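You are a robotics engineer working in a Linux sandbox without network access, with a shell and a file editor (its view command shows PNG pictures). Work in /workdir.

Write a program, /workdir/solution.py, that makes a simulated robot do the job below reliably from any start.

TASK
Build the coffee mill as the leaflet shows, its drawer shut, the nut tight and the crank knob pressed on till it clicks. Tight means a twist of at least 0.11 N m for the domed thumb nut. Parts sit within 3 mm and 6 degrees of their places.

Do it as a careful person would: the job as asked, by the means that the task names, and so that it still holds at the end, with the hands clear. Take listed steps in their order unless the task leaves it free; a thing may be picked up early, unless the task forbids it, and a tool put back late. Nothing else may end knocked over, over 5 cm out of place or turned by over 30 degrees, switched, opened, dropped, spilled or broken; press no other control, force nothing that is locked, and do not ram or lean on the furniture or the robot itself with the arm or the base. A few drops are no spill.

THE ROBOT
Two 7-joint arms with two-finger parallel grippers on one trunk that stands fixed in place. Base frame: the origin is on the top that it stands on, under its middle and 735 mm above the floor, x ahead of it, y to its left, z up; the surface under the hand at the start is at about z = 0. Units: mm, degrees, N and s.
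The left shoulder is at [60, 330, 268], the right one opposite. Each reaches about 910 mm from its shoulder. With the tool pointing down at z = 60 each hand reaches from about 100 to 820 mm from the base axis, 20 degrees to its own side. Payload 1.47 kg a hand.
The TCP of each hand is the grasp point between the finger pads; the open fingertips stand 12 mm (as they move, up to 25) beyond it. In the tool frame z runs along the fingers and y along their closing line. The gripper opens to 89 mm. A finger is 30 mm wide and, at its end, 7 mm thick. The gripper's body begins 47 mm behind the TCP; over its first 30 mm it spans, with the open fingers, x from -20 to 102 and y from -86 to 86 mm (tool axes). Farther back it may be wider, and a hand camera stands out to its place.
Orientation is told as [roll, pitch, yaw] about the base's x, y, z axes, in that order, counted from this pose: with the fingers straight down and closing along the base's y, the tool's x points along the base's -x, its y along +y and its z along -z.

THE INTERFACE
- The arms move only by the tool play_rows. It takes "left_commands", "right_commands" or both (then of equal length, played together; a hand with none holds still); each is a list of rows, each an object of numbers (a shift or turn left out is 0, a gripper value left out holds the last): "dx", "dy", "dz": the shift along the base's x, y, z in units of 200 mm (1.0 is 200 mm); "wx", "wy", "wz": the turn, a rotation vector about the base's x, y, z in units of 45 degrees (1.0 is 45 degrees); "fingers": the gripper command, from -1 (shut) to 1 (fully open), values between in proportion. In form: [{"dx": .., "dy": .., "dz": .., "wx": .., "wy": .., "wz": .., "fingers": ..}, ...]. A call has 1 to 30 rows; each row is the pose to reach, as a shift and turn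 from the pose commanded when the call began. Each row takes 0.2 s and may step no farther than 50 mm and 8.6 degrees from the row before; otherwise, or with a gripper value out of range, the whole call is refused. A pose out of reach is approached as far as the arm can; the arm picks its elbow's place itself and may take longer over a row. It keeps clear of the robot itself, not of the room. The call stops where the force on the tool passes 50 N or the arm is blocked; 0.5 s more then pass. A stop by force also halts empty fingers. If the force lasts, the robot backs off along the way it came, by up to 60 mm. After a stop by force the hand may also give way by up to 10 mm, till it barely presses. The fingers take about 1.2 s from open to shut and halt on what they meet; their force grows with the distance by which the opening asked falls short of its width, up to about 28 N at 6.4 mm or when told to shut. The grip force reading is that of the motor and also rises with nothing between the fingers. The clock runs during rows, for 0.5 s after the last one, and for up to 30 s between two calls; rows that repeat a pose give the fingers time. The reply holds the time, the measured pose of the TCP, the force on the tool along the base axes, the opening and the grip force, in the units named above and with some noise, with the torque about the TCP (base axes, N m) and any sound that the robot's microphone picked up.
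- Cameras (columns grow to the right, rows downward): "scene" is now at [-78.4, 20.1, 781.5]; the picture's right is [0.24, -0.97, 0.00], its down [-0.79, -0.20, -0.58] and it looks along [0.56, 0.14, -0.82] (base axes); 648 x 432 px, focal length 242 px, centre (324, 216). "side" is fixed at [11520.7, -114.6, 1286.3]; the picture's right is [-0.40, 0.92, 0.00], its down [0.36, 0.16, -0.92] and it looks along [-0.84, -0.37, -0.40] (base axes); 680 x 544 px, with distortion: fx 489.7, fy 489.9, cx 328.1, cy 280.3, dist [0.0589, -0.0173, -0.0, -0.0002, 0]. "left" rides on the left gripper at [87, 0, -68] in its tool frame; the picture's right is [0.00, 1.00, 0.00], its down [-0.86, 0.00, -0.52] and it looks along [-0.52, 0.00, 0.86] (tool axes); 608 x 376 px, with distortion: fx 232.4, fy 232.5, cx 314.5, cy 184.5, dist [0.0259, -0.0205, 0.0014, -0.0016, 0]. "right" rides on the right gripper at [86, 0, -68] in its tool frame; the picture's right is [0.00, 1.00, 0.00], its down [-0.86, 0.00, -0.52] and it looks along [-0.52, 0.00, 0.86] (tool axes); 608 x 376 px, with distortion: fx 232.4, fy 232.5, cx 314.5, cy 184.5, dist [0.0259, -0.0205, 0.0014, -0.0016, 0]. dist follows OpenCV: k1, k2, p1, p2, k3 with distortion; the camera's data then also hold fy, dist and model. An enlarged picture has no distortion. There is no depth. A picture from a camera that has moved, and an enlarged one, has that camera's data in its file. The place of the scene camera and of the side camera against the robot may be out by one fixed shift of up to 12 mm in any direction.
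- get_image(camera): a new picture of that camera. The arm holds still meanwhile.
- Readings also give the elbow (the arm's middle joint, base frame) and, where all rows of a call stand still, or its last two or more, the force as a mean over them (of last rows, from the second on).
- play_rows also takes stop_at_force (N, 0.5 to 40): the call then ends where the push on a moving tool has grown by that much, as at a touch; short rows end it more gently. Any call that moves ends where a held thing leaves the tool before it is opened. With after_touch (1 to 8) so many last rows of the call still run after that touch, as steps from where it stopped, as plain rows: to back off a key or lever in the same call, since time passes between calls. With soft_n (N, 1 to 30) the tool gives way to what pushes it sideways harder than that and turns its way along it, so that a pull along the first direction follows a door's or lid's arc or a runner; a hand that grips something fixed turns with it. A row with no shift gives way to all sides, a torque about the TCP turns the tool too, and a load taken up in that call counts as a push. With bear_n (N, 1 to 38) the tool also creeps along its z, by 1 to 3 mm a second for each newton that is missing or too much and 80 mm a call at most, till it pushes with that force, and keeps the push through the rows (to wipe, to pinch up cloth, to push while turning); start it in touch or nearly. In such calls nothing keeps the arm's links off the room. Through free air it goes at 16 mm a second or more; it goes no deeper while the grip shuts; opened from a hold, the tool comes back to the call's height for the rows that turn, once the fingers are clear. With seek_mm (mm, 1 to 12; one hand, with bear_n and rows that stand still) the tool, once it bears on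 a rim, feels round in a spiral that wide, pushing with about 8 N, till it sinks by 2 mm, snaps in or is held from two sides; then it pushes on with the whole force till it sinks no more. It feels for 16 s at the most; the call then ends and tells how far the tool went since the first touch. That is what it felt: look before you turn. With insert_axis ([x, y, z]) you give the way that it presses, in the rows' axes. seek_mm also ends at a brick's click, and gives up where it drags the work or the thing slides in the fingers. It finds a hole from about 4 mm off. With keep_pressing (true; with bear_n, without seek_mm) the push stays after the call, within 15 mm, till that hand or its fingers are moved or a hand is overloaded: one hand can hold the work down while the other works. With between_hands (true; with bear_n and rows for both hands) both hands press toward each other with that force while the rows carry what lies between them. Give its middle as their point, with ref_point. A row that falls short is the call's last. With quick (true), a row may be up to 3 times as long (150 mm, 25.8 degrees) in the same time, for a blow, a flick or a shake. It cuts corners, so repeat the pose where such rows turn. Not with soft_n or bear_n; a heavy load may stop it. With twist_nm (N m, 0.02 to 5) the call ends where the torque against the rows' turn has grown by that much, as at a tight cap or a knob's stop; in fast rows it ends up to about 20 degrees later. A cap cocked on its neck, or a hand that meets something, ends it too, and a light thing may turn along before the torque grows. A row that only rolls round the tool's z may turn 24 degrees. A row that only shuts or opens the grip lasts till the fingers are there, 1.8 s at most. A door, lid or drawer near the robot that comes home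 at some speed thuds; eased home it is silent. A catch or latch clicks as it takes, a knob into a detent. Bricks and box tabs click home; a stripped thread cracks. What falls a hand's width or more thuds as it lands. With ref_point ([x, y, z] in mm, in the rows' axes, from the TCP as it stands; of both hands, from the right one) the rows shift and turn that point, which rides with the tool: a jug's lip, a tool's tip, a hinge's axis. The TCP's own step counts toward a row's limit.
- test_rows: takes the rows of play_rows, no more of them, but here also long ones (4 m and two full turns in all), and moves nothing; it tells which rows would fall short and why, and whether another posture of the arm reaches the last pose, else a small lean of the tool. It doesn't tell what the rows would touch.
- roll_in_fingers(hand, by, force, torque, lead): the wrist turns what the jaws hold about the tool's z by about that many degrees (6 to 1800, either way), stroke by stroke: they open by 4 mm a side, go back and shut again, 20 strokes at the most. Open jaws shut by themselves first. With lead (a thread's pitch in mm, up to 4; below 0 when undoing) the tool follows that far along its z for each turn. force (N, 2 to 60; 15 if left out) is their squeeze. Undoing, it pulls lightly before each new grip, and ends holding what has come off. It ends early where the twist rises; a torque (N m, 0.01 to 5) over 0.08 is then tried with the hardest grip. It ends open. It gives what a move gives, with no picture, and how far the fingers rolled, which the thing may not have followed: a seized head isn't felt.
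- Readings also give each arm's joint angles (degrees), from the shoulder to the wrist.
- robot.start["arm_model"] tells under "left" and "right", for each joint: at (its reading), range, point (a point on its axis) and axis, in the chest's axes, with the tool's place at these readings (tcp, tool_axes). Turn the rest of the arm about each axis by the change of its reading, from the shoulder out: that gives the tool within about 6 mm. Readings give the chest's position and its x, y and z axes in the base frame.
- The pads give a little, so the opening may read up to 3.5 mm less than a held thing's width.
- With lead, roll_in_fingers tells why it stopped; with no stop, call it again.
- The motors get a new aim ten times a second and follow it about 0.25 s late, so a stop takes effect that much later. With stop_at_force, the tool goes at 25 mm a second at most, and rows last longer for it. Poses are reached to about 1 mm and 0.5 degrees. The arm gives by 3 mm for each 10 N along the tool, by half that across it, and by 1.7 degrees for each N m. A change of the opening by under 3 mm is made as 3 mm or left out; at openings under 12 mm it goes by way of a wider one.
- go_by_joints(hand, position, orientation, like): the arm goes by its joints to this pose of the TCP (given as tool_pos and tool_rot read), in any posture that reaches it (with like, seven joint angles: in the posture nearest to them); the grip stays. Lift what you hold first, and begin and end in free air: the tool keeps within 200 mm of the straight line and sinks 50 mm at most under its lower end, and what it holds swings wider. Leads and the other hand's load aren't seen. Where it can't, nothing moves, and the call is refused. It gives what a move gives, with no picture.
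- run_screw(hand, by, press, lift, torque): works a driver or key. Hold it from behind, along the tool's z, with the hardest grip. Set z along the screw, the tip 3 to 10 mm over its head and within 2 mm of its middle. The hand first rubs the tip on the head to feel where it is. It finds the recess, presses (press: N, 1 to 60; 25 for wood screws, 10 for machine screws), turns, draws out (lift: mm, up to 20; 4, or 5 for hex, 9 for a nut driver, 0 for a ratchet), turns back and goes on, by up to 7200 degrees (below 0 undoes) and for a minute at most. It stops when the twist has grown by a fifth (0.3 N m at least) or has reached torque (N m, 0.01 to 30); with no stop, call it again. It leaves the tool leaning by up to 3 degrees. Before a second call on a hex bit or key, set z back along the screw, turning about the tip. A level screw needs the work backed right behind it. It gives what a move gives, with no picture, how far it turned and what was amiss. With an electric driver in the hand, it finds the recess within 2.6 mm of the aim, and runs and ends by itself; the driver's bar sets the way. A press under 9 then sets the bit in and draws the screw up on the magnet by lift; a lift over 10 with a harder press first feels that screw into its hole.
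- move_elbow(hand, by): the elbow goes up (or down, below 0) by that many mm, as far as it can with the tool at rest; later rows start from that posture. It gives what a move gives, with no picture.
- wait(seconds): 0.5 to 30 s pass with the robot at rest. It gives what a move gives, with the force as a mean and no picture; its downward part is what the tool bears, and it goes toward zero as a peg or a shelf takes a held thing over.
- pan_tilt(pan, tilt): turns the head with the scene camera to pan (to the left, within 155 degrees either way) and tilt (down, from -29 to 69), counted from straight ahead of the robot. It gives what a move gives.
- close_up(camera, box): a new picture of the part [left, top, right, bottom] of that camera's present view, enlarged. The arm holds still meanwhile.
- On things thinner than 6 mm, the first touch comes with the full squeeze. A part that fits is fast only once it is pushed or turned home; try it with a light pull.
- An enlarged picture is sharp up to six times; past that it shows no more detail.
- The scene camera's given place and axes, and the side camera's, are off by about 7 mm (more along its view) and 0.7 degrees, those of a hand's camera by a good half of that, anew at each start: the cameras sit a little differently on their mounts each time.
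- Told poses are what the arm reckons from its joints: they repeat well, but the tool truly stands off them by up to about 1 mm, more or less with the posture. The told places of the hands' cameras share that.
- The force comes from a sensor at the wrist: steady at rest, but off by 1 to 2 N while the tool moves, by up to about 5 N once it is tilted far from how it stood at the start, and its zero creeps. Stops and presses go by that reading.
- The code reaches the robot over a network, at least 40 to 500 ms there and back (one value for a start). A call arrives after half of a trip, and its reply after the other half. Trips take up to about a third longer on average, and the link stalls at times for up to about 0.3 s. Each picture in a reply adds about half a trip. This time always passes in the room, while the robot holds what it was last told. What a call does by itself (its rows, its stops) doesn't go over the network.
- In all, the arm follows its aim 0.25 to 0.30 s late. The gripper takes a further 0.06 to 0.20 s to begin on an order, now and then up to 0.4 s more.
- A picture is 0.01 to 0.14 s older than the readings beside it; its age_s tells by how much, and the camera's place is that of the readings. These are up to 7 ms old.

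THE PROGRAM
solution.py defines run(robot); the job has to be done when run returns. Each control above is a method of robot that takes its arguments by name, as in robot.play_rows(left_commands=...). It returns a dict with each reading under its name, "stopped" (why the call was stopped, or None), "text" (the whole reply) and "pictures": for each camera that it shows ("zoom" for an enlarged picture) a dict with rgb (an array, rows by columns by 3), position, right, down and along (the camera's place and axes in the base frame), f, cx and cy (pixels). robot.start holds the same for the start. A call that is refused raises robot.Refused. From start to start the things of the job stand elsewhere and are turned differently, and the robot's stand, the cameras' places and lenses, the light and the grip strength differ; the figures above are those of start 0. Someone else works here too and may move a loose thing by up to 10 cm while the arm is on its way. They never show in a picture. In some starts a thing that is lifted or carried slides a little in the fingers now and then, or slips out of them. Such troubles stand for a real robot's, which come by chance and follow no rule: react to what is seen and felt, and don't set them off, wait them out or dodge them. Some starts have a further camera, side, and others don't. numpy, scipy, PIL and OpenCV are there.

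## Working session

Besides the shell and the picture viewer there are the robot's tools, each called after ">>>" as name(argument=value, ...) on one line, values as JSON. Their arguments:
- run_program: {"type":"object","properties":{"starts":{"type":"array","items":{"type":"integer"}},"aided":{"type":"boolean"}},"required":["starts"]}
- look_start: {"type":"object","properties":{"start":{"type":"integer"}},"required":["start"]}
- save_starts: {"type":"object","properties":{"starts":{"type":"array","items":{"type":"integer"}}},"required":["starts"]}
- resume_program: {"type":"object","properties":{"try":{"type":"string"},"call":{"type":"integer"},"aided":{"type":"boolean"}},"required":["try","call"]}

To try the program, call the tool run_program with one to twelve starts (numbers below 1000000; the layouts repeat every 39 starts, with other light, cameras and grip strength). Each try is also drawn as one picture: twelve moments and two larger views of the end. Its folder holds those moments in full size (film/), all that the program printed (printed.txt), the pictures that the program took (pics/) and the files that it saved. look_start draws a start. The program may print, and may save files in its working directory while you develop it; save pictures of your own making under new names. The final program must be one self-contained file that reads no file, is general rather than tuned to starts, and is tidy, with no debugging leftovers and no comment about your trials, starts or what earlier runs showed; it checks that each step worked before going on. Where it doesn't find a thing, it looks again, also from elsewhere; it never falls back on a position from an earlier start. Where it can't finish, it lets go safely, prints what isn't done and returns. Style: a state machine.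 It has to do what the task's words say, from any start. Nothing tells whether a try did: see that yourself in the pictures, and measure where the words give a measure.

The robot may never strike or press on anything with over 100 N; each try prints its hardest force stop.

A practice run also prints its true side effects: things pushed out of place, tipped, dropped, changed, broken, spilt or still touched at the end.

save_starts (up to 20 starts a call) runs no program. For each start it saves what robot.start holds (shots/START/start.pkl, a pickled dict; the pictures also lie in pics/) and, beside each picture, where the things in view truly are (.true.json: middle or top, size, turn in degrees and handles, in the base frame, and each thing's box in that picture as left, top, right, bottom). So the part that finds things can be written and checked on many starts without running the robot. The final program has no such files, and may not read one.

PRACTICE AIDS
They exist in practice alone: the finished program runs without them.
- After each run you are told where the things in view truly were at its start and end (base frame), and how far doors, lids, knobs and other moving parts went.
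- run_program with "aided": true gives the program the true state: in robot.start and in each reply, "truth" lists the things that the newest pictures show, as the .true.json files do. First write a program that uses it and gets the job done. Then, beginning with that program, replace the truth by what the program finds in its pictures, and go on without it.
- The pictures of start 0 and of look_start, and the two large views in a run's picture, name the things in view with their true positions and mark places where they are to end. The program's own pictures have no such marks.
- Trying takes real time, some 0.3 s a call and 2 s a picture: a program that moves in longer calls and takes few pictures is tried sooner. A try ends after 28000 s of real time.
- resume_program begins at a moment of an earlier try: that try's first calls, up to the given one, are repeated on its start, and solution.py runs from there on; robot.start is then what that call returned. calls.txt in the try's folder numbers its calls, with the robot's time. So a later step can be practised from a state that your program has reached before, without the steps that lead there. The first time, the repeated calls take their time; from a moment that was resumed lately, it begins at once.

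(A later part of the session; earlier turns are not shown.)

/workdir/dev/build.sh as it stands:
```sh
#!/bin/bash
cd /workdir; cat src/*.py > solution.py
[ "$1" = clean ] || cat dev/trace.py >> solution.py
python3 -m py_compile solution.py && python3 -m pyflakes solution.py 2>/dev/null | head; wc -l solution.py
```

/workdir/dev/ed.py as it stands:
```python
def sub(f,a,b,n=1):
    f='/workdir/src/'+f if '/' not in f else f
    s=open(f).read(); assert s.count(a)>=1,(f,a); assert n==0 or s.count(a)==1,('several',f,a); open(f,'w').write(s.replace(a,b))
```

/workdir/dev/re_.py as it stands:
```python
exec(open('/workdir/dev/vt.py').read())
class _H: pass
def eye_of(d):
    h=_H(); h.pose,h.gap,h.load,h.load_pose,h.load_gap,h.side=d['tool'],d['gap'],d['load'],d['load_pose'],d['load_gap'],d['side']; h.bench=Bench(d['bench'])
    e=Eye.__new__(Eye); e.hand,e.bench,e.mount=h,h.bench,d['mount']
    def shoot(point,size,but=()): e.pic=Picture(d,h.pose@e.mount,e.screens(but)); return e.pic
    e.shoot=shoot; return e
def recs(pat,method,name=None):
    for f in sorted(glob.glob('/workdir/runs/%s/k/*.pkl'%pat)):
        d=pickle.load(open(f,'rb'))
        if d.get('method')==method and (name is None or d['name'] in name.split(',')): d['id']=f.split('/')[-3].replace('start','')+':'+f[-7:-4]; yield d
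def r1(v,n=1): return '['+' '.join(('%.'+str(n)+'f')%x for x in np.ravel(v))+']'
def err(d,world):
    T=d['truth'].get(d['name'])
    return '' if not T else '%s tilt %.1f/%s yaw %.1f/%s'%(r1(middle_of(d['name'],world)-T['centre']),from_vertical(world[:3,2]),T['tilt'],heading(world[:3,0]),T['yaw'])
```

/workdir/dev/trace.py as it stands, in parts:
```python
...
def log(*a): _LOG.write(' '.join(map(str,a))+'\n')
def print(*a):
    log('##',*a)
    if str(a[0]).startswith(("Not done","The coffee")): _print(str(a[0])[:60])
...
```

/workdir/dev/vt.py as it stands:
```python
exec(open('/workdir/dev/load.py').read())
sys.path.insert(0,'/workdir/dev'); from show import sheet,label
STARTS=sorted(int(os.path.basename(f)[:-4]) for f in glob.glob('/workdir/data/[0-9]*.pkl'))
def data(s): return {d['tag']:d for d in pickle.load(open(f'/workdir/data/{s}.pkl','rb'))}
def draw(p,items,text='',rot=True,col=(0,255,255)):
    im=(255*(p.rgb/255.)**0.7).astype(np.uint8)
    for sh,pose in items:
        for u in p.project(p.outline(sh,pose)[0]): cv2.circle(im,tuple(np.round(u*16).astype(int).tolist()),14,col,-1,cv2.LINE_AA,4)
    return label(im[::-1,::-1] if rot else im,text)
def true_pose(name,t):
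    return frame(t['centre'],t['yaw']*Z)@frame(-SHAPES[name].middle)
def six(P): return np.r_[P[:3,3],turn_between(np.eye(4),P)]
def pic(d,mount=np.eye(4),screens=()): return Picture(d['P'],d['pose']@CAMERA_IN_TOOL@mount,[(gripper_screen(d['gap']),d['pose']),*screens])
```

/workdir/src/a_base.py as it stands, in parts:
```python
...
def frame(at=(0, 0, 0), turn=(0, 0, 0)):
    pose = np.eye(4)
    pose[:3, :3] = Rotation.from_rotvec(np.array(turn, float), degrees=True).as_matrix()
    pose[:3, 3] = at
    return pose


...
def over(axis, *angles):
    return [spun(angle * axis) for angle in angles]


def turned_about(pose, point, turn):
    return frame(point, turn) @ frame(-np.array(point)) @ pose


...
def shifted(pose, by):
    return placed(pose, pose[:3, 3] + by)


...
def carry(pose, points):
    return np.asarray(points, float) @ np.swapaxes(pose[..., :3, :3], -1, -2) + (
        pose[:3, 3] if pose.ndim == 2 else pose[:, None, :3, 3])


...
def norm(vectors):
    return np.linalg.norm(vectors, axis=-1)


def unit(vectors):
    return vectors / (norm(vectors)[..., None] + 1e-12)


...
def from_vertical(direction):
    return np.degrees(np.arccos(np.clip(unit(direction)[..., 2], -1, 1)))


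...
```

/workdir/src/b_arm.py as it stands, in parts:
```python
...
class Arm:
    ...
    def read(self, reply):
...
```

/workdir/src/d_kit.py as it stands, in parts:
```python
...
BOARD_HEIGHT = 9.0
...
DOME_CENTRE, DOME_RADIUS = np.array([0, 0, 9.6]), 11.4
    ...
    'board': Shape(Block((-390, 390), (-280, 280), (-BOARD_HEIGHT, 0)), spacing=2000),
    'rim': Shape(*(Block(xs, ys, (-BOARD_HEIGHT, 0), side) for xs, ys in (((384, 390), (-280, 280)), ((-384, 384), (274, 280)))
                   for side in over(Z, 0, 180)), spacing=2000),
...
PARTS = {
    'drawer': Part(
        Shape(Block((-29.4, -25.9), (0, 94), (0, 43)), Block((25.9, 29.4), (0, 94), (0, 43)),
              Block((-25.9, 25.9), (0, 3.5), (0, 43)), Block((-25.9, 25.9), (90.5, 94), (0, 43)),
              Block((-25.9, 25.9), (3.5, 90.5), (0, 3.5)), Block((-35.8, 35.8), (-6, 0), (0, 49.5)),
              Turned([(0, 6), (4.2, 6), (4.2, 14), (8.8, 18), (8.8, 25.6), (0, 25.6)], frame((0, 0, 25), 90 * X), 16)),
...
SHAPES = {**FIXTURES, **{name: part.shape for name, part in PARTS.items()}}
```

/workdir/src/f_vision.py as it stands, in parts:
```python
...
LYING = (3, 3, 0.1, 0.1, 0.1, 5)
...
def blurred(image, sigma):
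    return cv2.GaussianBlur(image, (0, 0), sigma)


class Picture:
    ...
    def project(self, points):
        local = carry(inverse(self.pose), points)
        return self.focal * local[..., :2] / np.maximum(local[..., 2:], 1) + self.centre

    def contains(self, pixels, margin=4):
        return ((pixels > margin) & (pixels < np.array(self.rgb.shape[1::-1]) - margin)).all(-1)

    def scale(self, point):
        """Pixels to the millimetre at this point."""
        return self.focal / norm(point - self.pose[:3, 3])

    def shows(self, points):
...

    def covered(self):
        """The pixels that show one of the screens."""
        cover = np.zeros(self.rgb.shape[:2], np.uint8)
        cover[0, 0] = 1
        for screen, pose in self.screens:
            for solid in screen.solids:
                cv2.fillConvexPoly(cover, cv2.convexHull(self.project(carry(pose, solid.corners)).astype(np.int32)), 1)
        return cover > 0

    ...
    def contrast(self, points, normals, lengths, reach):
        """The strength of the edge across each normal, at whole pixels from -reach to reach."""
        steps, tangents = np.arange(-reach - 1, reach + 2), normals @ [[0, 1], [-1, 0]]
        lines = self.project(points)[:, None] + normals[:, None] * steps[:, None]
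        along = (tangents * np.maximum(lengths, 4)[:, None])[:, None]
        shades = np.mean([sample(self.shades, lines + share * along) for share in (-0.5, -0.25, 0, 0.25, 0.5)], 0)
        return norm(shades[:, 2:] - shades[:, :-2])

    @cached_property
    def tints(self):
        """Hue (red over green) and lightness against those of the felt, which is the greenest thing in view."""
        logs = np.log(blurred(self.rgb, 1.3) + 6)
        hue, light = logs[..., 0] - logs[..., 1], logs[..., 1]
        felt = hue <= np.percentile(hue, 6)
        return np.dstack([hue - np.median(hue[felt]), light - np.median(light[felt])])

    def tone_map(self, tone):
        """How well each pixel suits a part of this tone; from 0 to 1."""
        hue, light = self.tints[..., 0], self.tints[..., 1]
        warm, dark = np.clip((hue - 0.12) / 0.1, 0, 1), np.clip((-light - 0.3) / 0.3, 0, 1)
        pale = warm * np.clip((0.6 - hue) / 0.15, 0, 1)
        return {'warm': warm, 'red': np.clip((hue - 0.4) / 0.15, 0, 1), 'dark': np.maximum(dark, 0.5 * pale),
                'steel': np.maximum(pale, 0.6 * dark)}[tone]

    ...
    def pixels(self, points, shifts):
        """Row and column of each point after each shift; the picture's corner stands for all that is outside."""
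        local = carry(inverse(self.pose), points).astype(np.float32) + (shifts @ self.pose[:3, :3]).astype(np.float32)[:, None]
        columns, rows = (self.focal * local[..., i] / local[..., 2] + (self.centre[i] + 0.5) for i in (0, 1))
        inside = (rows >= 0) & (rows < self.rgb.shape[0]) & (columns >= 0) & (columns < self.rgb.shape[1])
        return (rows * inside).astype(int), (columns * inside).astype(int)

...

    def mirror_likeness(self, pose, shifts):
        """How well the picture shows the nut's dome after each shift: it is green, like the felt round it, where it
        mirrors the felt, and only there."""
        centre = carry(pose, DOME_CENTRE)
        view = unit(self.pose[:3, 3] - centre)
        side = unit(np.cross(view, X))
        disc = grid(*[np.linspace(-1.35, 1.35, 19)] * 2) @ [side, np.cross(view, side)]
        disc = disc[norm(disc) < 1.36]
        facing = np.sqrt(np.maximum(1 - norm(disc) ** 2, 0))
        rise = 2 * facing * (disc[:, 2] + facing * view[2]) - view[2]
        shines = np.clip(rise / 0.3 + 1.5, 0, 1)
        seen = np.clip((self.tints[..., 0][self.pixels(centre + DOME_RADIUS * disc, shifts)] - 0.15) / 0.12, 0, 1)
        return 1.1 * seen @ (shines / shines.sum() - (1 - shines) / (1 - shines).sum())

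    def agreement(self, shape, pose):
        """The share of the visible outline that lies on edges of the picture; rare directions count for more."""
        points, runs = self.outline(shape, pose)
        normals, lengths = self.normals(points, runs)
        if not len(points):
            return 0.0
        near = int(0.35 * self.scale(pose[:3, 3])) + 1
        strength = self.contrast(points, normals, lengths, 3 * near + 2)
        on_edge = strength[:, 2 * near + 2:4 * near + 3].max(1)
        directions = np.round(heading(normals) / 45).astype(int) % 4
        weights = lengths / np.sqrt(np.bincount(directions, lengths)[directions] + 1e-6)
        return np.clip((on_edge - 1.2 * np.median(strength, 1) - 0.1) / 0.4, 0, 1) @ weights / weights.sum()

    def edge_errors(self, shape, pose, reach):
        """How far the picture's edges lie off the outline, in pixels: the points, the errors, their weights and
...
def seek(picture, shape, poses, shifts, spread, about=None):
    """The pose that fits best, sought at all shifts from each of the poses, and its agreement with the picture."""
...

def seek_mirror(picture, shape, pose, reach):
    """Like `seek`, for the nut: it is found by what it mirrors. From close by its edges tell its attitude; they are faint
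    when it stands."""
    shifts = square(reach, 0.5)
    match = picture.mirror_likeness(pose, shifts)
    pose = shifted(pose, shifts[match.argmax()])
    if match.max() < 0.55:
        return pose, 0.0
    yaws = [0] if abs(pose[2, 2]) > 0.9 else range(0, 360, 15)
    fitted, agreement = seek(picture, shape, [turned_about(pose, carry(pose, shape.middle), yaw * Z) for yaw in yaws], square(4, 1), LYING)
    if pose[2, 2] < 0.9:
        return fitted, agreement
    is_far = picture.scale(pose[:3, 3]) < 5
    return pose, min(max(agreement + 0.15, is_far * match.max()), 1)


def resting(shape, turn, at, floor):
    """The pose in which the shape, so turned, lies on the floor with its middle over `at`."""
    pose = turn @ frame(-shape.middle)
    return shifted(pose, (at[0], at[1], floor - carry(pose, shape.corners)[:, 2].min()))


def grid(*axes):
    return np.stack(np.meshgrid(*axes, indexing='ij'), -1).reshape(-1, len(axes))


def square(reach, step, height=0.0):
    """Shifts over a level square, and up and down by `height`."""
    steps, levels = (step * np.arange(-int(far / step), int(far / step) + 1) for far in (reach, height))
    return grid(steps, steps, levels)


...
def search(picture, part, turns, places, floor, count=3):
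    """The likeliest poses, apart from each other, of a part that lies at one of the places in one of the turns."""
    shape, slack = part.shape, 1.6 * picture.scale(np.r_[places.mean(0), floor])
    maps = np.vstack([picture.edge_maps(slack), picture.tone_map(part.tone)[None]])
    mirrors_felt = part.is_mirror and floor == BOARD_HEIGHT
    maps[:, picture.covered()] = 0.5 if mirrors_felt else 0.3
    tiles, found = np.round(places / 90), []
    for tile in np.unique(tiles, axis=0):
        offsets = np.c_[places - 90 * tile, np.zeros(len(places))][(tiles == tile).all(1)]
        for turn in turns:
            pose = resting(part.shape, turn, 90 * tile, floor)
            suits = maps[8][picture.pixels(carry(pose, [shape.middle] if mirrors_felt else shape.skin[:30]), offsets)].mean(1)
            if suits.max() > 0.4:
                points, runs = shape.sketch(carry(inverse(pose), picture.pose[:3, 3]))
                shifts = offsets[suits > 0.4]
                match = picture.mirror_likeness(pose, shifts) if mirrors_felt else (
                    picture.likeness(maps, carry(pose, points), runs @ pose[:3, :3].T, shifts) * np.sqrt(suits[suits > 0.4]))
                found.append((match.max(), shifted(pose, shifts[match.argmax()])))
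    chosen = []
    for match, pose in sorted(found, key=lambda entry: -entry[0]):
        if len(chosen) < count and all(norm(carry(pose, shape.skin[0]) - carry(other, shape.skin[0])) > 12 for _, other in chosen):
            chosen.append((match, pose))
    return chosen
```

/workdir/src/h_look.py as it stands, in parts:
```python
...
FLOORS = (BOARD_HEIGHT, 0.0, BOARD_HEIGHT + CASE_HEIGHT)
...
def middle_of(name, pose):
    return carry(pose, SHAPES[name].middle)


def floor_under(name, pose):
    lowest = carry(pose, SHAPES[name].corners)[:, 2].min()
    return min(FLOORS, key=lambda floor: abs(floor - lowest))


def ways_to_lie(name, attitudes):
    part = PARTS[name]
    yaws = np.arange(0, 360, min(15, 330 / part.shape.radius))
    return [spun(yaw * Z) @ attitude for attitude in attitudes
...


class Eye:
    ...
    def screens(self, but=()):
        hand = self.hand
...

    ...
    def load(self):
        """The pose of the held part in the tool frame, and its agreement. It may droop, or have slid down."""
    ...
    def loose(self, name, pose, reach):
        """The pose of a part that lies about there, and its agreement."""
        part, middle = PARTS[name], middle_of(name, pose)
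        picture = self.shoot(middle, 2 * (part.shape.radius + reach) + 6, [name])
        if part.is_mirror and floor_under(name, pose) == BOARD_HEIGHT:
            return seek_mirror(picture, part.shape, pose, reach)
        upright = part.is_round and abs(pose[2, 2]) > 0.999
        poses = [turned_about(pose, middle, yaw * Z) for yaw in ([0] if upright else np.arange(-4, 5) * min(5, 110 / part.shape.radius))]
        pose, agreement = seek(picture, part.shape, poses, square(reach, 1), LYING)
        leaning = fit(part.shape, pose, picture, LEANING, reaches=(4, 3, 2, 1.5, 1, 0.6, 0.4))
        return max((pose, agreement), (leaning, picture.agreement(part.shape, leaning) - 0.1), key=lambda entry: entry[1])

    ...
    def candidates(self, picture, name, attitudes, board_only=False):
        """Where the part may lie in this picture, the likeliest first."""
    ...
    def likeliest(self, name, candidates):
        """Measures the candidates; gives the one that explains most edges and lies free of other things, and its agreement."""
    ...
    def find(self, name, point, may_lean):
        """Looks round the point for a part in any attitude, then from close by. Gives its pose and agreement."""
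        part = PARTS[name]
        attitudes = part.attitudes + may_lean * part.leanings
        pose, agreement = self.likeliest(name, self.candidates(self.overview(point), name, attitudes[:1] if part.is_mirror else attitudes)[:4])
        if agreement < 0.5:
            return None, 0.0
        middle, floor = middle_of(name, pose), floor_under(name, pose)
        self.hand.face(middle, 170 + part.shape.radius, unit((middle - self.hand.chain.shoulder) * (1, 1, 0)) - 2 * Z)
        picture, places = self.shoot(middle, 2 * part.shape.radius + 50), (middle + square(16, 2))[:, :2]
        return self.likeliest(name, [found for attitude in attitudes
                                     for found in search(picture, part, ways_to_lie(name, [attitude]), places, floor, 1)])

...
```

View /tmp/a.png

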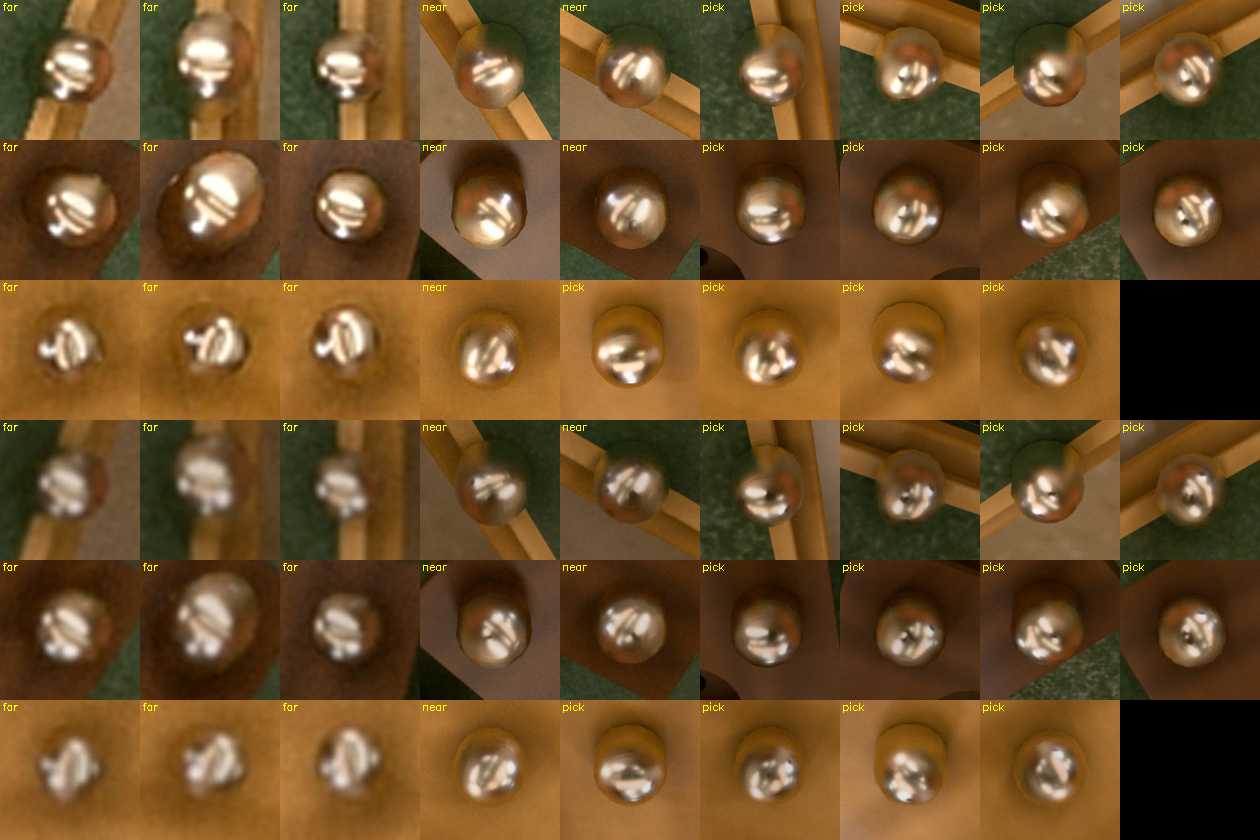

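```bash
cd /workdir; cat > /tmp/t.py <<'E'
exec(open('/workdir/dev/re_.py').read())
def glint(p,pose,shifts,mode):
    centre=carry(pose,DOME_CENTRE); view=unit(p.pose[:3,3]-centre); side=unit(np.cross(view,X)); axes=np.array([side,np.cross(view,side)])
    blue=np.log(blurred(p.rgb[...,2],0.5*p.scale(centre))+20)
    ang=np.arange(12)*np.pi/6; circ=np.c_[np.cos(ang),np.sin(ang)]@axes
    top=centre+DOME_RADIUS*unit(view+Z)
    zone=np.vstack([top+r*circ[i::2] for i,r in ((0,2.2),(1,4.4))]+[top[None]]); ring=top+mode*circ
    Zv=blue[p.pixels(zone,shifts)]; R=blue[p.pixels(ring,shifts)]
    a=np.sort(Zv,1)[:,-6:].mean(1)-R.max(1); b=Zv.mean(1)-R.mean(1)
    return np.minimum(a/0.5,b/0.9)
def test(d,modes):
    e=eye_of(d); p=e.shoot(0,0); c=np.array(d['truth']['nut']['centre'])
    if not p.shows(c[None]+6*Z)[0]: return
    cov=p.covered(); out=[]
    far=p.scale(c)<2
    for mode in modes:
        best=[]
        for off in (grid(np.arange(-270,271,90),np.arange(-270,271,90),[0]) if far else np.zeros((1,3))):
            pose=frame(c-10*Z+off+(.7,-.9,0)); sh=square(45,3) if far else square(16,1)
            m=glint(p,pose,sh,mode); mid=carry(pose,DOME_CENTRE)+8*Z; px=p.pixels(mid[None],sh)
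            ok=(~cov[px][:,0] | (d.get('where') in('rim','case'))&(norm(sh+off)<20))&p.contains(p.project(mid+sh),12)
            best.append(np.c_[m*ok,(sh+off+(.7,-.9,0))[:,:2]])
        B=np.vstack(best); near=norm(B[:,1:])<12; t=B[near][B[near,0].argmax()]
        out.append('%.2f %s f%.2f'%(t[0],r1(t[1:],0),B[~near,0].max()))
    return out
for run in sorted(glob.glob('/workdir/runs/041_start*'))[:2]+sorted(glob.glob('/workdir/runs/041_start*'))[3:]:
    for f in sorted(glob.glob(run+'/k/*.pkl')):
        d=pickle.load(open(f,'rb'))
        if 'where' in d and 'nut' in d['truth'] and (d['where']=='rim' or int(f[-7:-4])%3==0): print(run[-3:],d['where'],d['kind'],test(d,(9,12)))
for run in sorted(glob.glob('/workdir/runs/040_start*')):
    for k in (3,4,5):
        d=pickle.load(open(f'{run}/k/{k:03d}.pkl','rb'))
        if 'nut' in d['truth']:
            o=test(d,(9,12))
            if o: print(run[-2:],o); break
E
python3 /tmp/t.py
```

```text
135 rim far ['1.09 [-2 5] f0.63', '1.36 [1 5] f0.84']
135 rim far ['1.30 [1 2] f0.17', '1.49 [1 2] f0.29']
135 rim far ['1.29 [1 2] f0.56', '1.33 [1 2] f0.86']
135 rim near ['1.20 [-3 3] f0.01', '1.21 [-4 4] f0.00']
135 rim near ['1.24 [-3 3] f0.01', '1.25 [-0 5] f-0.05']
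135 rim pick ['1.06 [2 3] f-0.02', '1.10 [-2 1] f-0.13']
135 rim pick ['1.13 [-1 1] f0.10', '1.20 [-2 0] f-0.07']
135 rim pick ['1.19 [1 5] f0.12', '1.07 [-0 5] f0.12']
135 rim pick ['1.16 [-2 1] f0.07', '1.30 [-2 0] f-0.03']
135 case far ['1.29 [-2 5] f0.21', '1.93 [1 2] f0.36']
135 case near ['1.27 [-3 0] f-0.00', '1.28 [-4 0] f0.15']
135 case pick ['1.11 [-1 0] f-0.00', '1.45 [-2 0] f-0.00']
135 table far ['0.68 [-2 2] f0.60', '1.26 [1 2] f0.71']
135 table near ['1.13 [-0 0] f-0.02', '1.25 [-1 -1] f-0.03']
135 table pick ['1.05 [2 2] f0.06', '0.99 [2 4] f-0.10']
174 rim far ['1.26 [1 2] f0.83', '1.21 [4 2] f1.13']
174 rim far ['1.15 [1 2] f0.23', '1.21 [1 2] f0.32']
174 rim far ['1.19 [1 2] f0.64', '1.23 [1 2] f0.78']
174 rim near ['1.26 [-1 2] f0.03', '1.16 [-0 3] f0.04']
174 rim near ['1.33 [-0 2] f0.04', '1.21 [1 3] f0.01']
174 rim pick ['1.21 [1 1] f0.06', '1.24 [-0 1] f-0.07']
174 rim pick ['1.17 [-0 0] f0.18', '1.19 [1 -1] f-0.09']
174 rim pick ['1.05 [2 3] f0.03', '0.96 [-1 1] f0.04']
174 rim pick ['1.20 [-1 0] f0.03', '1.45 [-1 -1] f-0.13']
174 case far ['1.16 [-2 2] f0.50', '1.80 [1 2] f0.81']
174 case near ['1.26 [-2 0] f0.05', '1.19 [-3 -1] f0.24']
174 case pick ['1.23 [-1 0] f-0.00', '1.56 [1 0] f0.00']
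174 table far ['0.96 [1 2] f0.53', '1.31 [1 5] f0.60']
174 table near ['1.12 [-0 1] f-0.06', '1.28 [-1 0] f-0.15']
174 table pick ['1.12 [2 3] f0.24', '1.15 [4 6] f0.11']
t96 rim far ['1.05 [1 5] f0.77', '1.30 [1 2] f1.01']
t96 rim far ['1.35 [1 2] f0.22', '1.38 [1 2] f0.39']
t96 rim far ['0.87 [-2 2] f0.79', '1.25 [1 -1] f0.85']
t96 rim near ['1.26 [-1 2] f0.03', '1.19 [1 4] f-0.02']
t96 rim near ['1.27 [1 3] f0.03', '1.25 [2 4] f0.03']
t96 rim pick ['1.21 [2 1] f0.08', '1.21 [2 1] f-0.04']
t96 rim pick ['1.10 [-0 0] f0.10', '1.11 [2 2] f-0.00']
t96 rim pick ['1.14 [3 4] f0.10', '1.02 [4 5] f0.05']
t96 rim pick ['1.16 [1 2] f-0.04', '1.36 [-1 0] f-0.19']
t96 case far ['1.36 [1 2] f0.45', '2.00 [1 2] f0.46']
t96 case near ['1.16 [-1 0] f0.02', '1.11 [-3 -1] f0.31']
t96 case pick ['1.11 [2 1] f-0.00', '1.47 [2 1] f-0.00']
t96 table far ['1.06 [-2 5] f0.62', '1.47 [1 2] f0.82']
t96 table near ['1.21 [-0 1] f-0.01', '1.33 [-1 1] f-0.03']
t96 table pick ['1.21 [1 4] f0.06', '1.28 [1 4] f0.37']
46 ['1.18 [1 2] f0.55', '1.33 [-2 2] f0.85']
50 ['1.08 [-2 5] f0.63', '1.56 [1 2] f1.09']
51 ['0.94 [1 -1] f0.84', '1.27 [1 2] f0.87']
52 ['1.27 [1 5] f0.68', '1.25 [1 2] f0.64']
54 ['0.86 [1 -4] f0.67', '1.30 [1 -1] f0.65']
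55 ['1.28 [-2 2] f1.06', '1.60 [1 2] f1.16']
56 ['1.31 [1 2] f0.83', '1.56 [1 2] f0.65']
57 ['0.32 [1 -1] f1.10', '0.73 [1 -1] f1.17']
59 ['1.10 [4 -1] f0.55', '1.44 [1 -1] f0.63']
60 ['1.16 [4 -1] f0.72', '1.52 [1 -1] f0.66']
61 ['0.81 [4 -4] f1.12', '1.67 [1 -1] f1.16']
62 ['1.23 [-2 2] f1.11', '1.42 [1 -1] f1.28']
```

```bash
cd /workdir; cat > /tmp/t.py <<'E'
exec(open('/workdir/dev/re_.py').read())
rng=np.random.default_rng(0); S=SHAPES['nut']
for run in sorted(glob.glob('/workdir/runs/041_start*')):
    last=None
    for f in sorted(glob.glob(run+'/k/*.pkl')):
        d=pickle.load(open(f,'rb'))
        if 'where' in d and 'nut' in d['truth'] and d['kind']!='far':
            if d['where']!=last: print('\n',run[-3:],d['where'],end=': '); last=d['where']
            e=eye_of(d); p=e.shoot(0,0); c=np.array(d['truth']['nut']['centre']); P=frame(c-10*Z+np.r_[rng.uniform(-3,3,2),0])
            Q,a=seek(p,S,[P],square(6,1),LYING); m=p.mirror_likeness(P,square(8,.5)).max()
            print('%.2f'%a,r1((middle_of('nut',Q)-c)[:2]),'m%.2f'%m,end=' | ')
print()
for d in recs('040*','loose','nut'):
    if d['out'][1]>.7 and 'nut' in d['truth']:
        p=eye_of(d).shoot(0,0,['nut']); c=np.array(d['truth']['nut']['centre']); P=frame(c-10*Z+np.r_[rng.uniform(-3,3,2),0])
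        Q,a=seek(p,S,[P],square(6,1),LYING); print('%.2f'%a,r1((middle_of('nut',Q)-c)[:2]),r1((middle_of('nut',d['out'][0])-c)[:2]),'s%.0f'%p.scale(c),end=' | ')
E
python3 /tmp/t.py
```

```text
 135 rim: 0.69 [-0.2 1.1] m0.40 | 0.64 [-0.5 1.4] m0.43 | 0.77 [-0.1 1.0] m0.40 | 0.62 [-0.1 0.6] m0.45 | 0.92 [-0.1 1.4] m0.34 | 0.60 [-0.3 0.7] m0.47 | 
 135 case: 0.69 [-0.6 0.8] m0.24 | 0.63 [-0.8 1.2] m0.33 | 0.67 [-0.1 1.4] m0.10 | 0.63 [-0.3 0.5] m0.01 | 0.58 [0.3 1.8] m0.14 | 0.60 [-0.5 0.4] m0.08 | 
 135 table: 0.38 [0.3 -0.3] m0.05 | 0.93 [-0.0 0.0] m0.38 | 0.67 [-0.0 -0.2] m0.17 | 0.89 [-0.3 -0.3] m0.12 | 0.37 [-0.5 -0.9] m0.06 | 
 174 rim: 0.82 [0.3 -0.2] m0.30 | 0.86 [0.1 -0.1] m0.35 | 0.80 [-0.4 0.0] m0.35 | 0.59 [0.3 0.4] m0.39 | 0.97 [-0.5 -0.8] m0.34 | 0.72 [0.2 -0.3] m0.42 | 
 174 case: 0.81 [0.0 0.4] m0.13 | 0.77 [-0.5 0.6] m0.15 | 0.81 [-0.6 0.8] m0.14 | 0.60 [0.1 0.1] m0.11 | 0.79 [-0.9 0.0] m0.14 | 0.89 [-0.4 -0.0] m0.06 | 
 174 table: 0.52 [0.1 0.7] m0.04 | 0.96 [-0.5 0.7] m0.23 | 0.79 [-0.2 1.0] m0.14 | 0.82 [-0.6 0.4] m0.11 | 0.68 [0.0 0.4] m0.05 | 
 t57 rim: 0.83 [0.4 0.2] m0.30 | 0.79 [0.2 0.4] m0.33 | 0.88 [-0.1 0.2] m0.21 | 0.70 [0.4 0.4] m0.35 | 0.97 [-0.3 -0.1] m0.31 | 0.68 [0.7 -0.0] m0.42 | 
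 t57 case: 0.80 [0.1 -0.1] m0.24 | 0.87 [-0.1 0.2] m0.17 | 0.88 [-0.5 0.4] m0.01 | 0.88 [-0.2 0.5] m0.03 | 0.79 [-0.6 -0.6] m0.12 | 0.95 [0.1 -0.3] m0.26 | 
 t96 rim: 0.86 [0.5 -0.1] m0.39 | 0.86 [0.5 0.2] m0.40 | 0.76 [-0.0 0.0] m0.43 | 0.64 [0.5 0.2] m0.44 | 0.97 [-0.3 -0.2] m0.39 | 0.71 [0.3 0.0] m0.47 | 
 t96 case: 0.64 [0.0 -0.4] m0.10 | 0.78 [0.4 -0.1] m0.09 | 0.77 [0.5 0.2] m0.03 | 0.81 [0.8 0.4] m0.06 | 0.77 [0.2 -0.5] m0.16 | 0.73 [0.7 -0.3] m0.05 | 
 t96 table: 0.38 [-0.0 0.6] m0.06 | 0.96 [-0.5 0.8] m0.34 | 0.73 [-0.2 0.9] m0.22 | 0.80 [-0.4 0.4] m0.17 | 0.33 [-1.3 -0.4] m0.20 | 
0.71 [-0.1 -0.1] [1.4 0.1] s7 | 0.69 [-0.1 1.1] [-0.5 -2.9] s7 | 0.77 [-0.1 0.0] [0.3 -0.4] s7 | 0.78 [-0.2 0.4] [-0.2 0.1] s7 | 0.80 [0.1 0.2] [-2.3 0.5] s7 | 0.66 [-0.3 0.1] [-0.1 -1.5] s7 | 0.90 [0.0 0.6] [0.5 -0.6] s7 | 0.47 [0.5 1.3] [1.7 0.2] s3 | 0.75 [-0.1 0.3] [-0.3 -0.8] s7 | 0.90 [0.1 0.4] [0.7 -0.8] s7 | 0.89 [0.1 0.2] [-0.5 -0.2] s7 | 0.81 [-0.5 0.2] [-0.4 1.4] s7 | 0.73 [-1.2 -0.7] [-1.3 -1.9] s7 | 0.45 [1.1 -0.1] [1.4 -1.2] s3 | 0.66 [-0.9 0.2] [-0.6 -0.7] s7 | 
```

```bash
cd /workdir; cat > /tmp/e.py <<'E'
exec(open('/workdir/dev/ed.py').read())
s=open('/workdir/src/f_vision.py').read()
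a=s.index('    def mirror_likeness('); b=s.index('    def agreement(')
s=s[:a]+'''    def mirror_likeness(self, pose, shifts):
        """How well the picture shows the nut's dome after each shift."""
        centre = carry(pose, DOME_CENTRE)
        view = unit(self.pose[:3, 3] - centre)
        side = unit(np.cross(view, X))
        axes = np.array([side, np.cross(view, side), view])
        return np.maximum(self.mirrored_felt(centre, axes, shifts), self.mirrored_lamps(centre, axes, shifts))

    def mirrored_felt(self, centre, axes, shifts):
        """A dome on the felt is green where it mirrors the felt, and only there."""
        disc = grid(*[np.linspace(-1.35, 1.35, 19)] * 2) @ axes[:2]
        disc, view = disc[norm(disc) < 1.36], axes[2]
        facing = np.sqrt(np.maximum(1 - norm(disc) ** 2, 0))
        rise = 2 * facing * (disc[:, 2] + facing * view[2]) - view[2]
        shines = np.clip(rise / 0.3 + 1.5, 0, 1)
        seen = np.clip((self.tints[..., 0][self.pixels(centre + DOME_RADIUS * disc, shifts)] - 0.15) / 0.12, 0, 1)
        return 1.1 * seen @ (shines / shines.sum() - (1 - shines) / (1 - shines).sum())

    def mirrored_lamps(self, centre, axes, shifts):
        """Wherever a dome stands, it is whiter than all round it where it mirrors the ceiling."""
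        spot = centre + DOME_RADIUS * unit(axes[2] + Z)
        circle = np.array([spin[:2, 0] for spin in over(Z, *range(0, 360, 30))]) @ axes[:2]
        inner, outer = (self.whiteness[self.pixels(spot + ring, shifts)]
                        for ring in (np.vstack([2.2 * circle[::2], 4.4 * circle[1::2]]), 12 * circle))
        peak = np.sort(inner, 1)[:, 6:].mean(1)
        return np.minimum(1.15 * (peak - outer.max(1)), 0.65 * (inner.mean(1) - outer.mean(1))).clip(max=0.85)

'''+s[b:]
a=s.index('def seek_mirror('); b=s.index('def resting(')
s=s[:a]+'''def seek_mirror(picture, shape, pose, reach):
    """Like `seek`, for the nut: it is found by what it mirrors. From close by its edges tell its place and attitude; they
    are faint when it stands."""
    shifts = square(reach, 0.5)
    match = picture.mirror_likeness(pose, shifts)
    pose = shifted(pose, shifts[match.argmax()])
    if match.max() < 0.55:
        return pose, 0.0
    yaws = [0] if abs(pose[2, 2]) > 0.9 else range(0, 360, 15)
    fitted, agreement = seek(picture, shape, [turned_about(pose, carry(pose, shape.middle), yaw * Z) for yaw in yaws], square(6, 1), LYING)
    if pose[2, 2] < 0.9:
        return fitted, agreement
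    return (pose, min(match.max(), 1)) if picture.scale(pose[:3, 3]) < 5 else (fitted, min(agreement + 0.15, 1))


'''+s[b:]
open('/workdir/src/f_vision.py','w').write(s)
sub('f_vision.py','''    def tone_map(''','''    @cached_property
    def whiteness(self):
        return np.log(blurred(self.rgb[..., 2], 1.0) + 20)

    def tone_map(''')
sub('f_vision.py','''    def covered(self):
        """The pixels that show one of the screens."""
''','''    def covered(self, height):
        """The pixels that show a screen which stands higher than that."""
''')
sub('f_vision.py','''            for solid in screen.solids:
                cv2.fillConvexPoly(cover, cv2.convexHull(self.project(carry(pose, solid.corners)).astype(np.int32)), 1)
''','''            for corners in (carry(pose, solid.corners) for solid in screen.solids):
                if corners[:, 2].max() > height:
                    cv2.fillConvexPoly(cover, cv2.convexHull(self.project(corners).astype(np.int32)), 1)
''')
sub('f_vision.py','''    mirrors_felt = part.is_mirror and floor == BOARD_HEIGHT
    maps[:, picture.covered()] = 0.5 if mirrors_felt else 0.3
''','''    maps[:, picture.covered(floor + (1 if part.is_mirror else 0.2))] = 0.3
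''')
sub('f_vision.py',"mirrors_felt","part.is_mirror",0)
sub('d_kit.py',"(-BOARD_HEIGHT, 0), side)","(-BOARD_HEIGHT, 0.4), side)")
sub('h_look.py',"if part.is_mirror and floor_under(name, pose) == BOARD_HEIGHT:","if part.is_mirror:")
sub('h_look.py','''def floor_under(name, pose):
    lowest = carry(pose, SHAPES[name].corners)[:, 2].min()
    return min(FLOORS, key=lambda floor: abs(floor - lowest))


''','')
sub('h_look.py','''        middle, floor = middle_of(name, pose), floor_under(name, pose)
''','''        middle, lowest = middle_of(name, pose), carry(pose, part.shape.corners)[:, 2].min()
        floor = min(FLOORS, key=lambda floor: abs(floor - lowest))
''')
E
python3 /tmp/e.py; dev/build.sh; cat > /tmp/t.py <<'E'
exec(open('/workdir/dev/re_.py').read())
rng=np.random.default_rng(0); S=SHAPES['nut']; N=PARTS['nut']
for run in sorted(glob.glob('/workdir/runs/041_start*')):
    last=None
    for f in sorted(glob.glob(run+'/k/*.pkl')):
        d=pickle.load(open(f,'rb'))
        if 'where' in d and 'nut' in d['truth']:
            if d['where']!=last: print('\n',run[-3:],d['where'],end=': '); last=d['where']
            e=eye_of(d); p=e.shoot(0,0); c=np.array(d['truth']['nut']['centre'])
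            if d['kind']=='far':
                C=e.candidates(p,'nut',N.attitudes[:1]); k=[i for i,(m,P) in enumerate(C) if norm(middle_of('nut',P)-c)<8]
                print('#%d %.2f'%(k[0],C[k[0]][0]) if k else 'MISS',end=' | ')
            elif d['kind']=='near':
                fl=min(FLOORS,key=lambda f:abs(f+10-c[2])); Q,a=e.likeliest('nut',[x for at in N.attitudes for x in search(p,N,ways_to_lie('nut',[at]),(c+square(16,2))[:,:2],fl,1)])
                print('n%.2f'%a,Q is not None and 't%.0f %.1f'%(from_vertical(Q[:3,2]),norm(middle_of('nut',Q)-c)),end=' | ')
            else:
                Q,a=e.loose('nut',frame(c-10*Z+np.r_[rng.uniform(-3,3,2),0]),8); print('%.2f %.1f'%(a,norm(middle_of('nut',Q)-c)),end=' | ')
print()
for pat in ('040*','039*','038*'):
  for d in recs(pat,'loose','nut'):
    if 'nut' in d['truth'] and (d['out'][1]>.5 or rng.random()<.1):
        Q,a=eye_of(d).loose(*d['args']); T=d['truth']['nut']; print(d['id'][2:],'%.2f>%.2f'%(d['out'][1],a),'%.1f>%.1f'%tuple(norm(middle_of('nut',P)-T['centre']) for P in(d['out'][0],Q)),'t%.0f/%d'%(from_vertical(Q[:3,2]),T['tilt']),end=' | ')
d=pickle.load(open('/workdir/runs/040_start59/k/068.pkl','rb')); d['bench'].pop('knob'); e=eye_of(d); p=e.shoot(0,0)
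print('\n',d['truth']['knob']['centre'],*['%.2f %s'%(m,r1(middle_of('knob',P),0)) for m,P in e.candidates(p,'knob',PARTS['knob'].attitudes)[:4]])
E
python3 /tmp/t.py
```

```text
2069 solution.py

 135 rim: #0 0.74 | #0 0.81 | #0 0.76 | n0.73 t0 5.7 | n0.72 t0 5.0 | 0.92 1.0 | 0.77 0.6 | 1.00 1.4 | 0.75 0.8 | 
 135 case: #0 0.85 | #0 0.85 | #0 0.85 | n0.79 t0 4.5 | n0.85 t0 5.1 | 0.82 1.4 | 0.80 0.9 | 0.72 1.7 | 0.76 0.7 | 
 135 table: #0 0.69 | #0 0.76 | #0 0.67 | n0.75 t0 1.0 | 1.00 0.0 | 0.82 0.2 | 1.00 0.4 | 0.53 1.0 | 
 174 rim: #0 0.69 | #0 0.73 | #0 0.70 | n0.70 t0 3.5 | n0.72 t88 2.9 | 0.95 0.4 | 0.74 0.4 | 1.00 0.9 | 0.87 0.4 | 
 174 case: #0 0.85 | #0 0.85 | #0 0.85 | n0.76 t0 3.5 | n0.85 t0 4.1 | 0.95 1.0 | 0.75 0.2 | 0.94 0.9 | 1.00 0.5 | 
 174 table: #0 0.73 | #0 0.77 | #0 0.70 | n0.78 t0 1.6 | 1.00 0.8 | 0.94 1.0 | 0.97 0.8 | 0.82 0.4 | 
 t57 rim: #0 0.56 | #0 0.57 | #0 0.57 | n0.68 t88 4.7 | n0.57 t180 3.3 | 1.00 0.2 | 0.85 0.5 | 0.00 7.2 | 0.83 0.7 | 
 t57 case: #0 0.85 | #0 0.72 | #0 0.72 | n0.62 t180 5.1 | n0.85 t0 2.1 | 1.00 0.6 | 1.00 0.6 | 0.93 0.9 | 1.00 0.3 | 
 t96 rim: #0 0.72 | #0 0.77 | #0 0.71 | n0.70 t0 3.5 | n0.72 t0 4.9 | 0.90 0.0 | 0.79 0.5 | 1.00 0.4 | 0.84 0.3 | 
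 t96 case: #0 0.85 | #0 0.85 | #0 0.85 | n0.66 t180 4.9 | n0.85 t0 3.6 | 0.95 0.5 | 0.95 0.9 | 0.91 0.5 | 0.87 0.7 | 
 t96 table: #0 0.81 | #0 0.85 | #0 0.81 | n0.82 t0 1.1 | 1.00 1.0 | 0.89 0.9 | 0.95 0.6 | 0.80 1.0 | 
0_46:072 0.85>0.85 1.4>0.2 t0/0 | 0_50:075 0.83>0.83 2.9>1.1 t0/0 | 0_51:086 0.96>0.96 0.5>0.1 t0/0 | 0_52:066 0.93>0.93 0.3>0.4 t0/0 | 0_54:097 0.95>0.95 2.3>0.2 t0/0 | 0_55:083 0.82>0.82 1.5>0.3 t0/0 | 0_56:015 1.00>1.00 0.8>0.6 t0/0 | 0_56:017 0.95>0.95 1.7>1.7 t0/0 | 0_56:019 0.88>0.88 0.9>0.3 t0/0 | 0_56:020 0.56>0.56 5.0>5.0 t88/0 | 0_56:080 1.00>1.00 1.0>0.4 t0/0 | 0_57:014 0.00>0.00 479.2>479.2 t0/0 | 0_57:017 0.69>0.55 169.6>169.6 t0/0 | 0_57:123 0.60>0.60 267.8>267.8 t0/0 | 0_57:143 0.00>0.00 297.4>297.4 t0/0 | 0_57:157 0.00>0.00 294.4>294.4 t0/0 | 0_57:167 0.00>0.00 231.2>231.2 t0/0 | 0_59:054 1.00>1.00 0.6>0.2 t0/0 | 0_61:065 0.96>0.96 1.4>0.6 t0/0 | 0_62:006 0.88>0.88 2.3>1.3 t0/0 | 0_62:008 0.90>0.90 1.8>1.8 t0/0 | 0_62:010 0.81>0.81 0.9>1.0 t0/0 | 0_62:011 0.54>0.54 2.3>2.3 t88/0 | 0_62:012 0.57>0.57 0.5>0.5 t180/0 | 9_11:007 0.85>0.85 2.5>0.2 t0/0 | 9_11:010 1.00>1.00 0.7>0.5 t0/0 | 9_11:011 0.69>0.69 4.7>4.7 t88/0 | 9_11:012 0.54>0.54 3.6>3.6 t180/0 | 9_11:025 1.00>1.00 0.5>0.4 t0/0 | 9_11:027 0.93>0.93 1.5>1.5 t0/0 | 9_11:030 1.00>1.00 0.9>0.4 t0/0 | 9_11:031 0.58>0.58 4.8>4.8 t88/0 | 9_11:032 0.47>0.47 3.6>3.6 t180/0 | 9_7:009 1.00>0.79 1.6>1.6 t0/0 | 9_7:010 0.00>0.00 275.4>275.4 t0/0 | 9_7:013 1.00>1.00 1.6>0.7 t0/0 | 9_7:014 0.61>0.61 3.2>3.2 t88/0 | 9_7:015 0.59>0.59 3.0>3.0 t180/0 | 
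 [527.0, 195.0, 119.0] 0.55 [529 194 119] 0.41 [529 194 119] 0.35 [535 194 119] 0.26 [418 108 21]
```

```bash
cd /workdir; ls; wc -l src/*.py; cat dev/build.sh; ls dev; ls -d 0* 2>/dev/null | tail -30
```

```text
__pycache__
data
dev
pics
runs
shots
solution.py
src
start0
tools_truth.py
   114 src/a_base.py
   173 src/b_arm.py
   137 src/c_shapes.py
   155 src/d_kit.py
   166 src/e_plan.py
   292 src/f_vision.py
   184 src/g_grasp.py
   190 src/h_look.py
   549 src/i_job.py
  1960 total
#!/bin/bash
cd /workdir; cat src/*.py > solution.py
[ "$1" = clean ] || cat dev/trace.py >> solution.py
python3 -m py_compile solution.py && python3 -m pyflakes solution.py 2>/dev/null | head; wc -l solution.py
__pycache__
build.sh
c2.py
c3.py
ck.py
collect.py
dry.py
e014.py
e018.py
e020.py
e021.py
e022.py
e023.py
ed.py
exp.py
exp_cone.py
exp_nut.py
exp_rim.py
fake.py
lib.py
load.py
meas1.py
meas2.py
meas3.py
meas4.py
mont.py
p.sh
par.pkl
par2.pkl
re_.py
refine.py
s.sh
show.py
st.py
surv.py
t1.py
t10.py
t11.py
t12.py
t13.py
t14.py
t15.py
t2.py
t3.py
t4.py
t5.py
t6.py
t7.py
t8.py
t9.py
trace.py
v.py
vis0.py
vt.py
```

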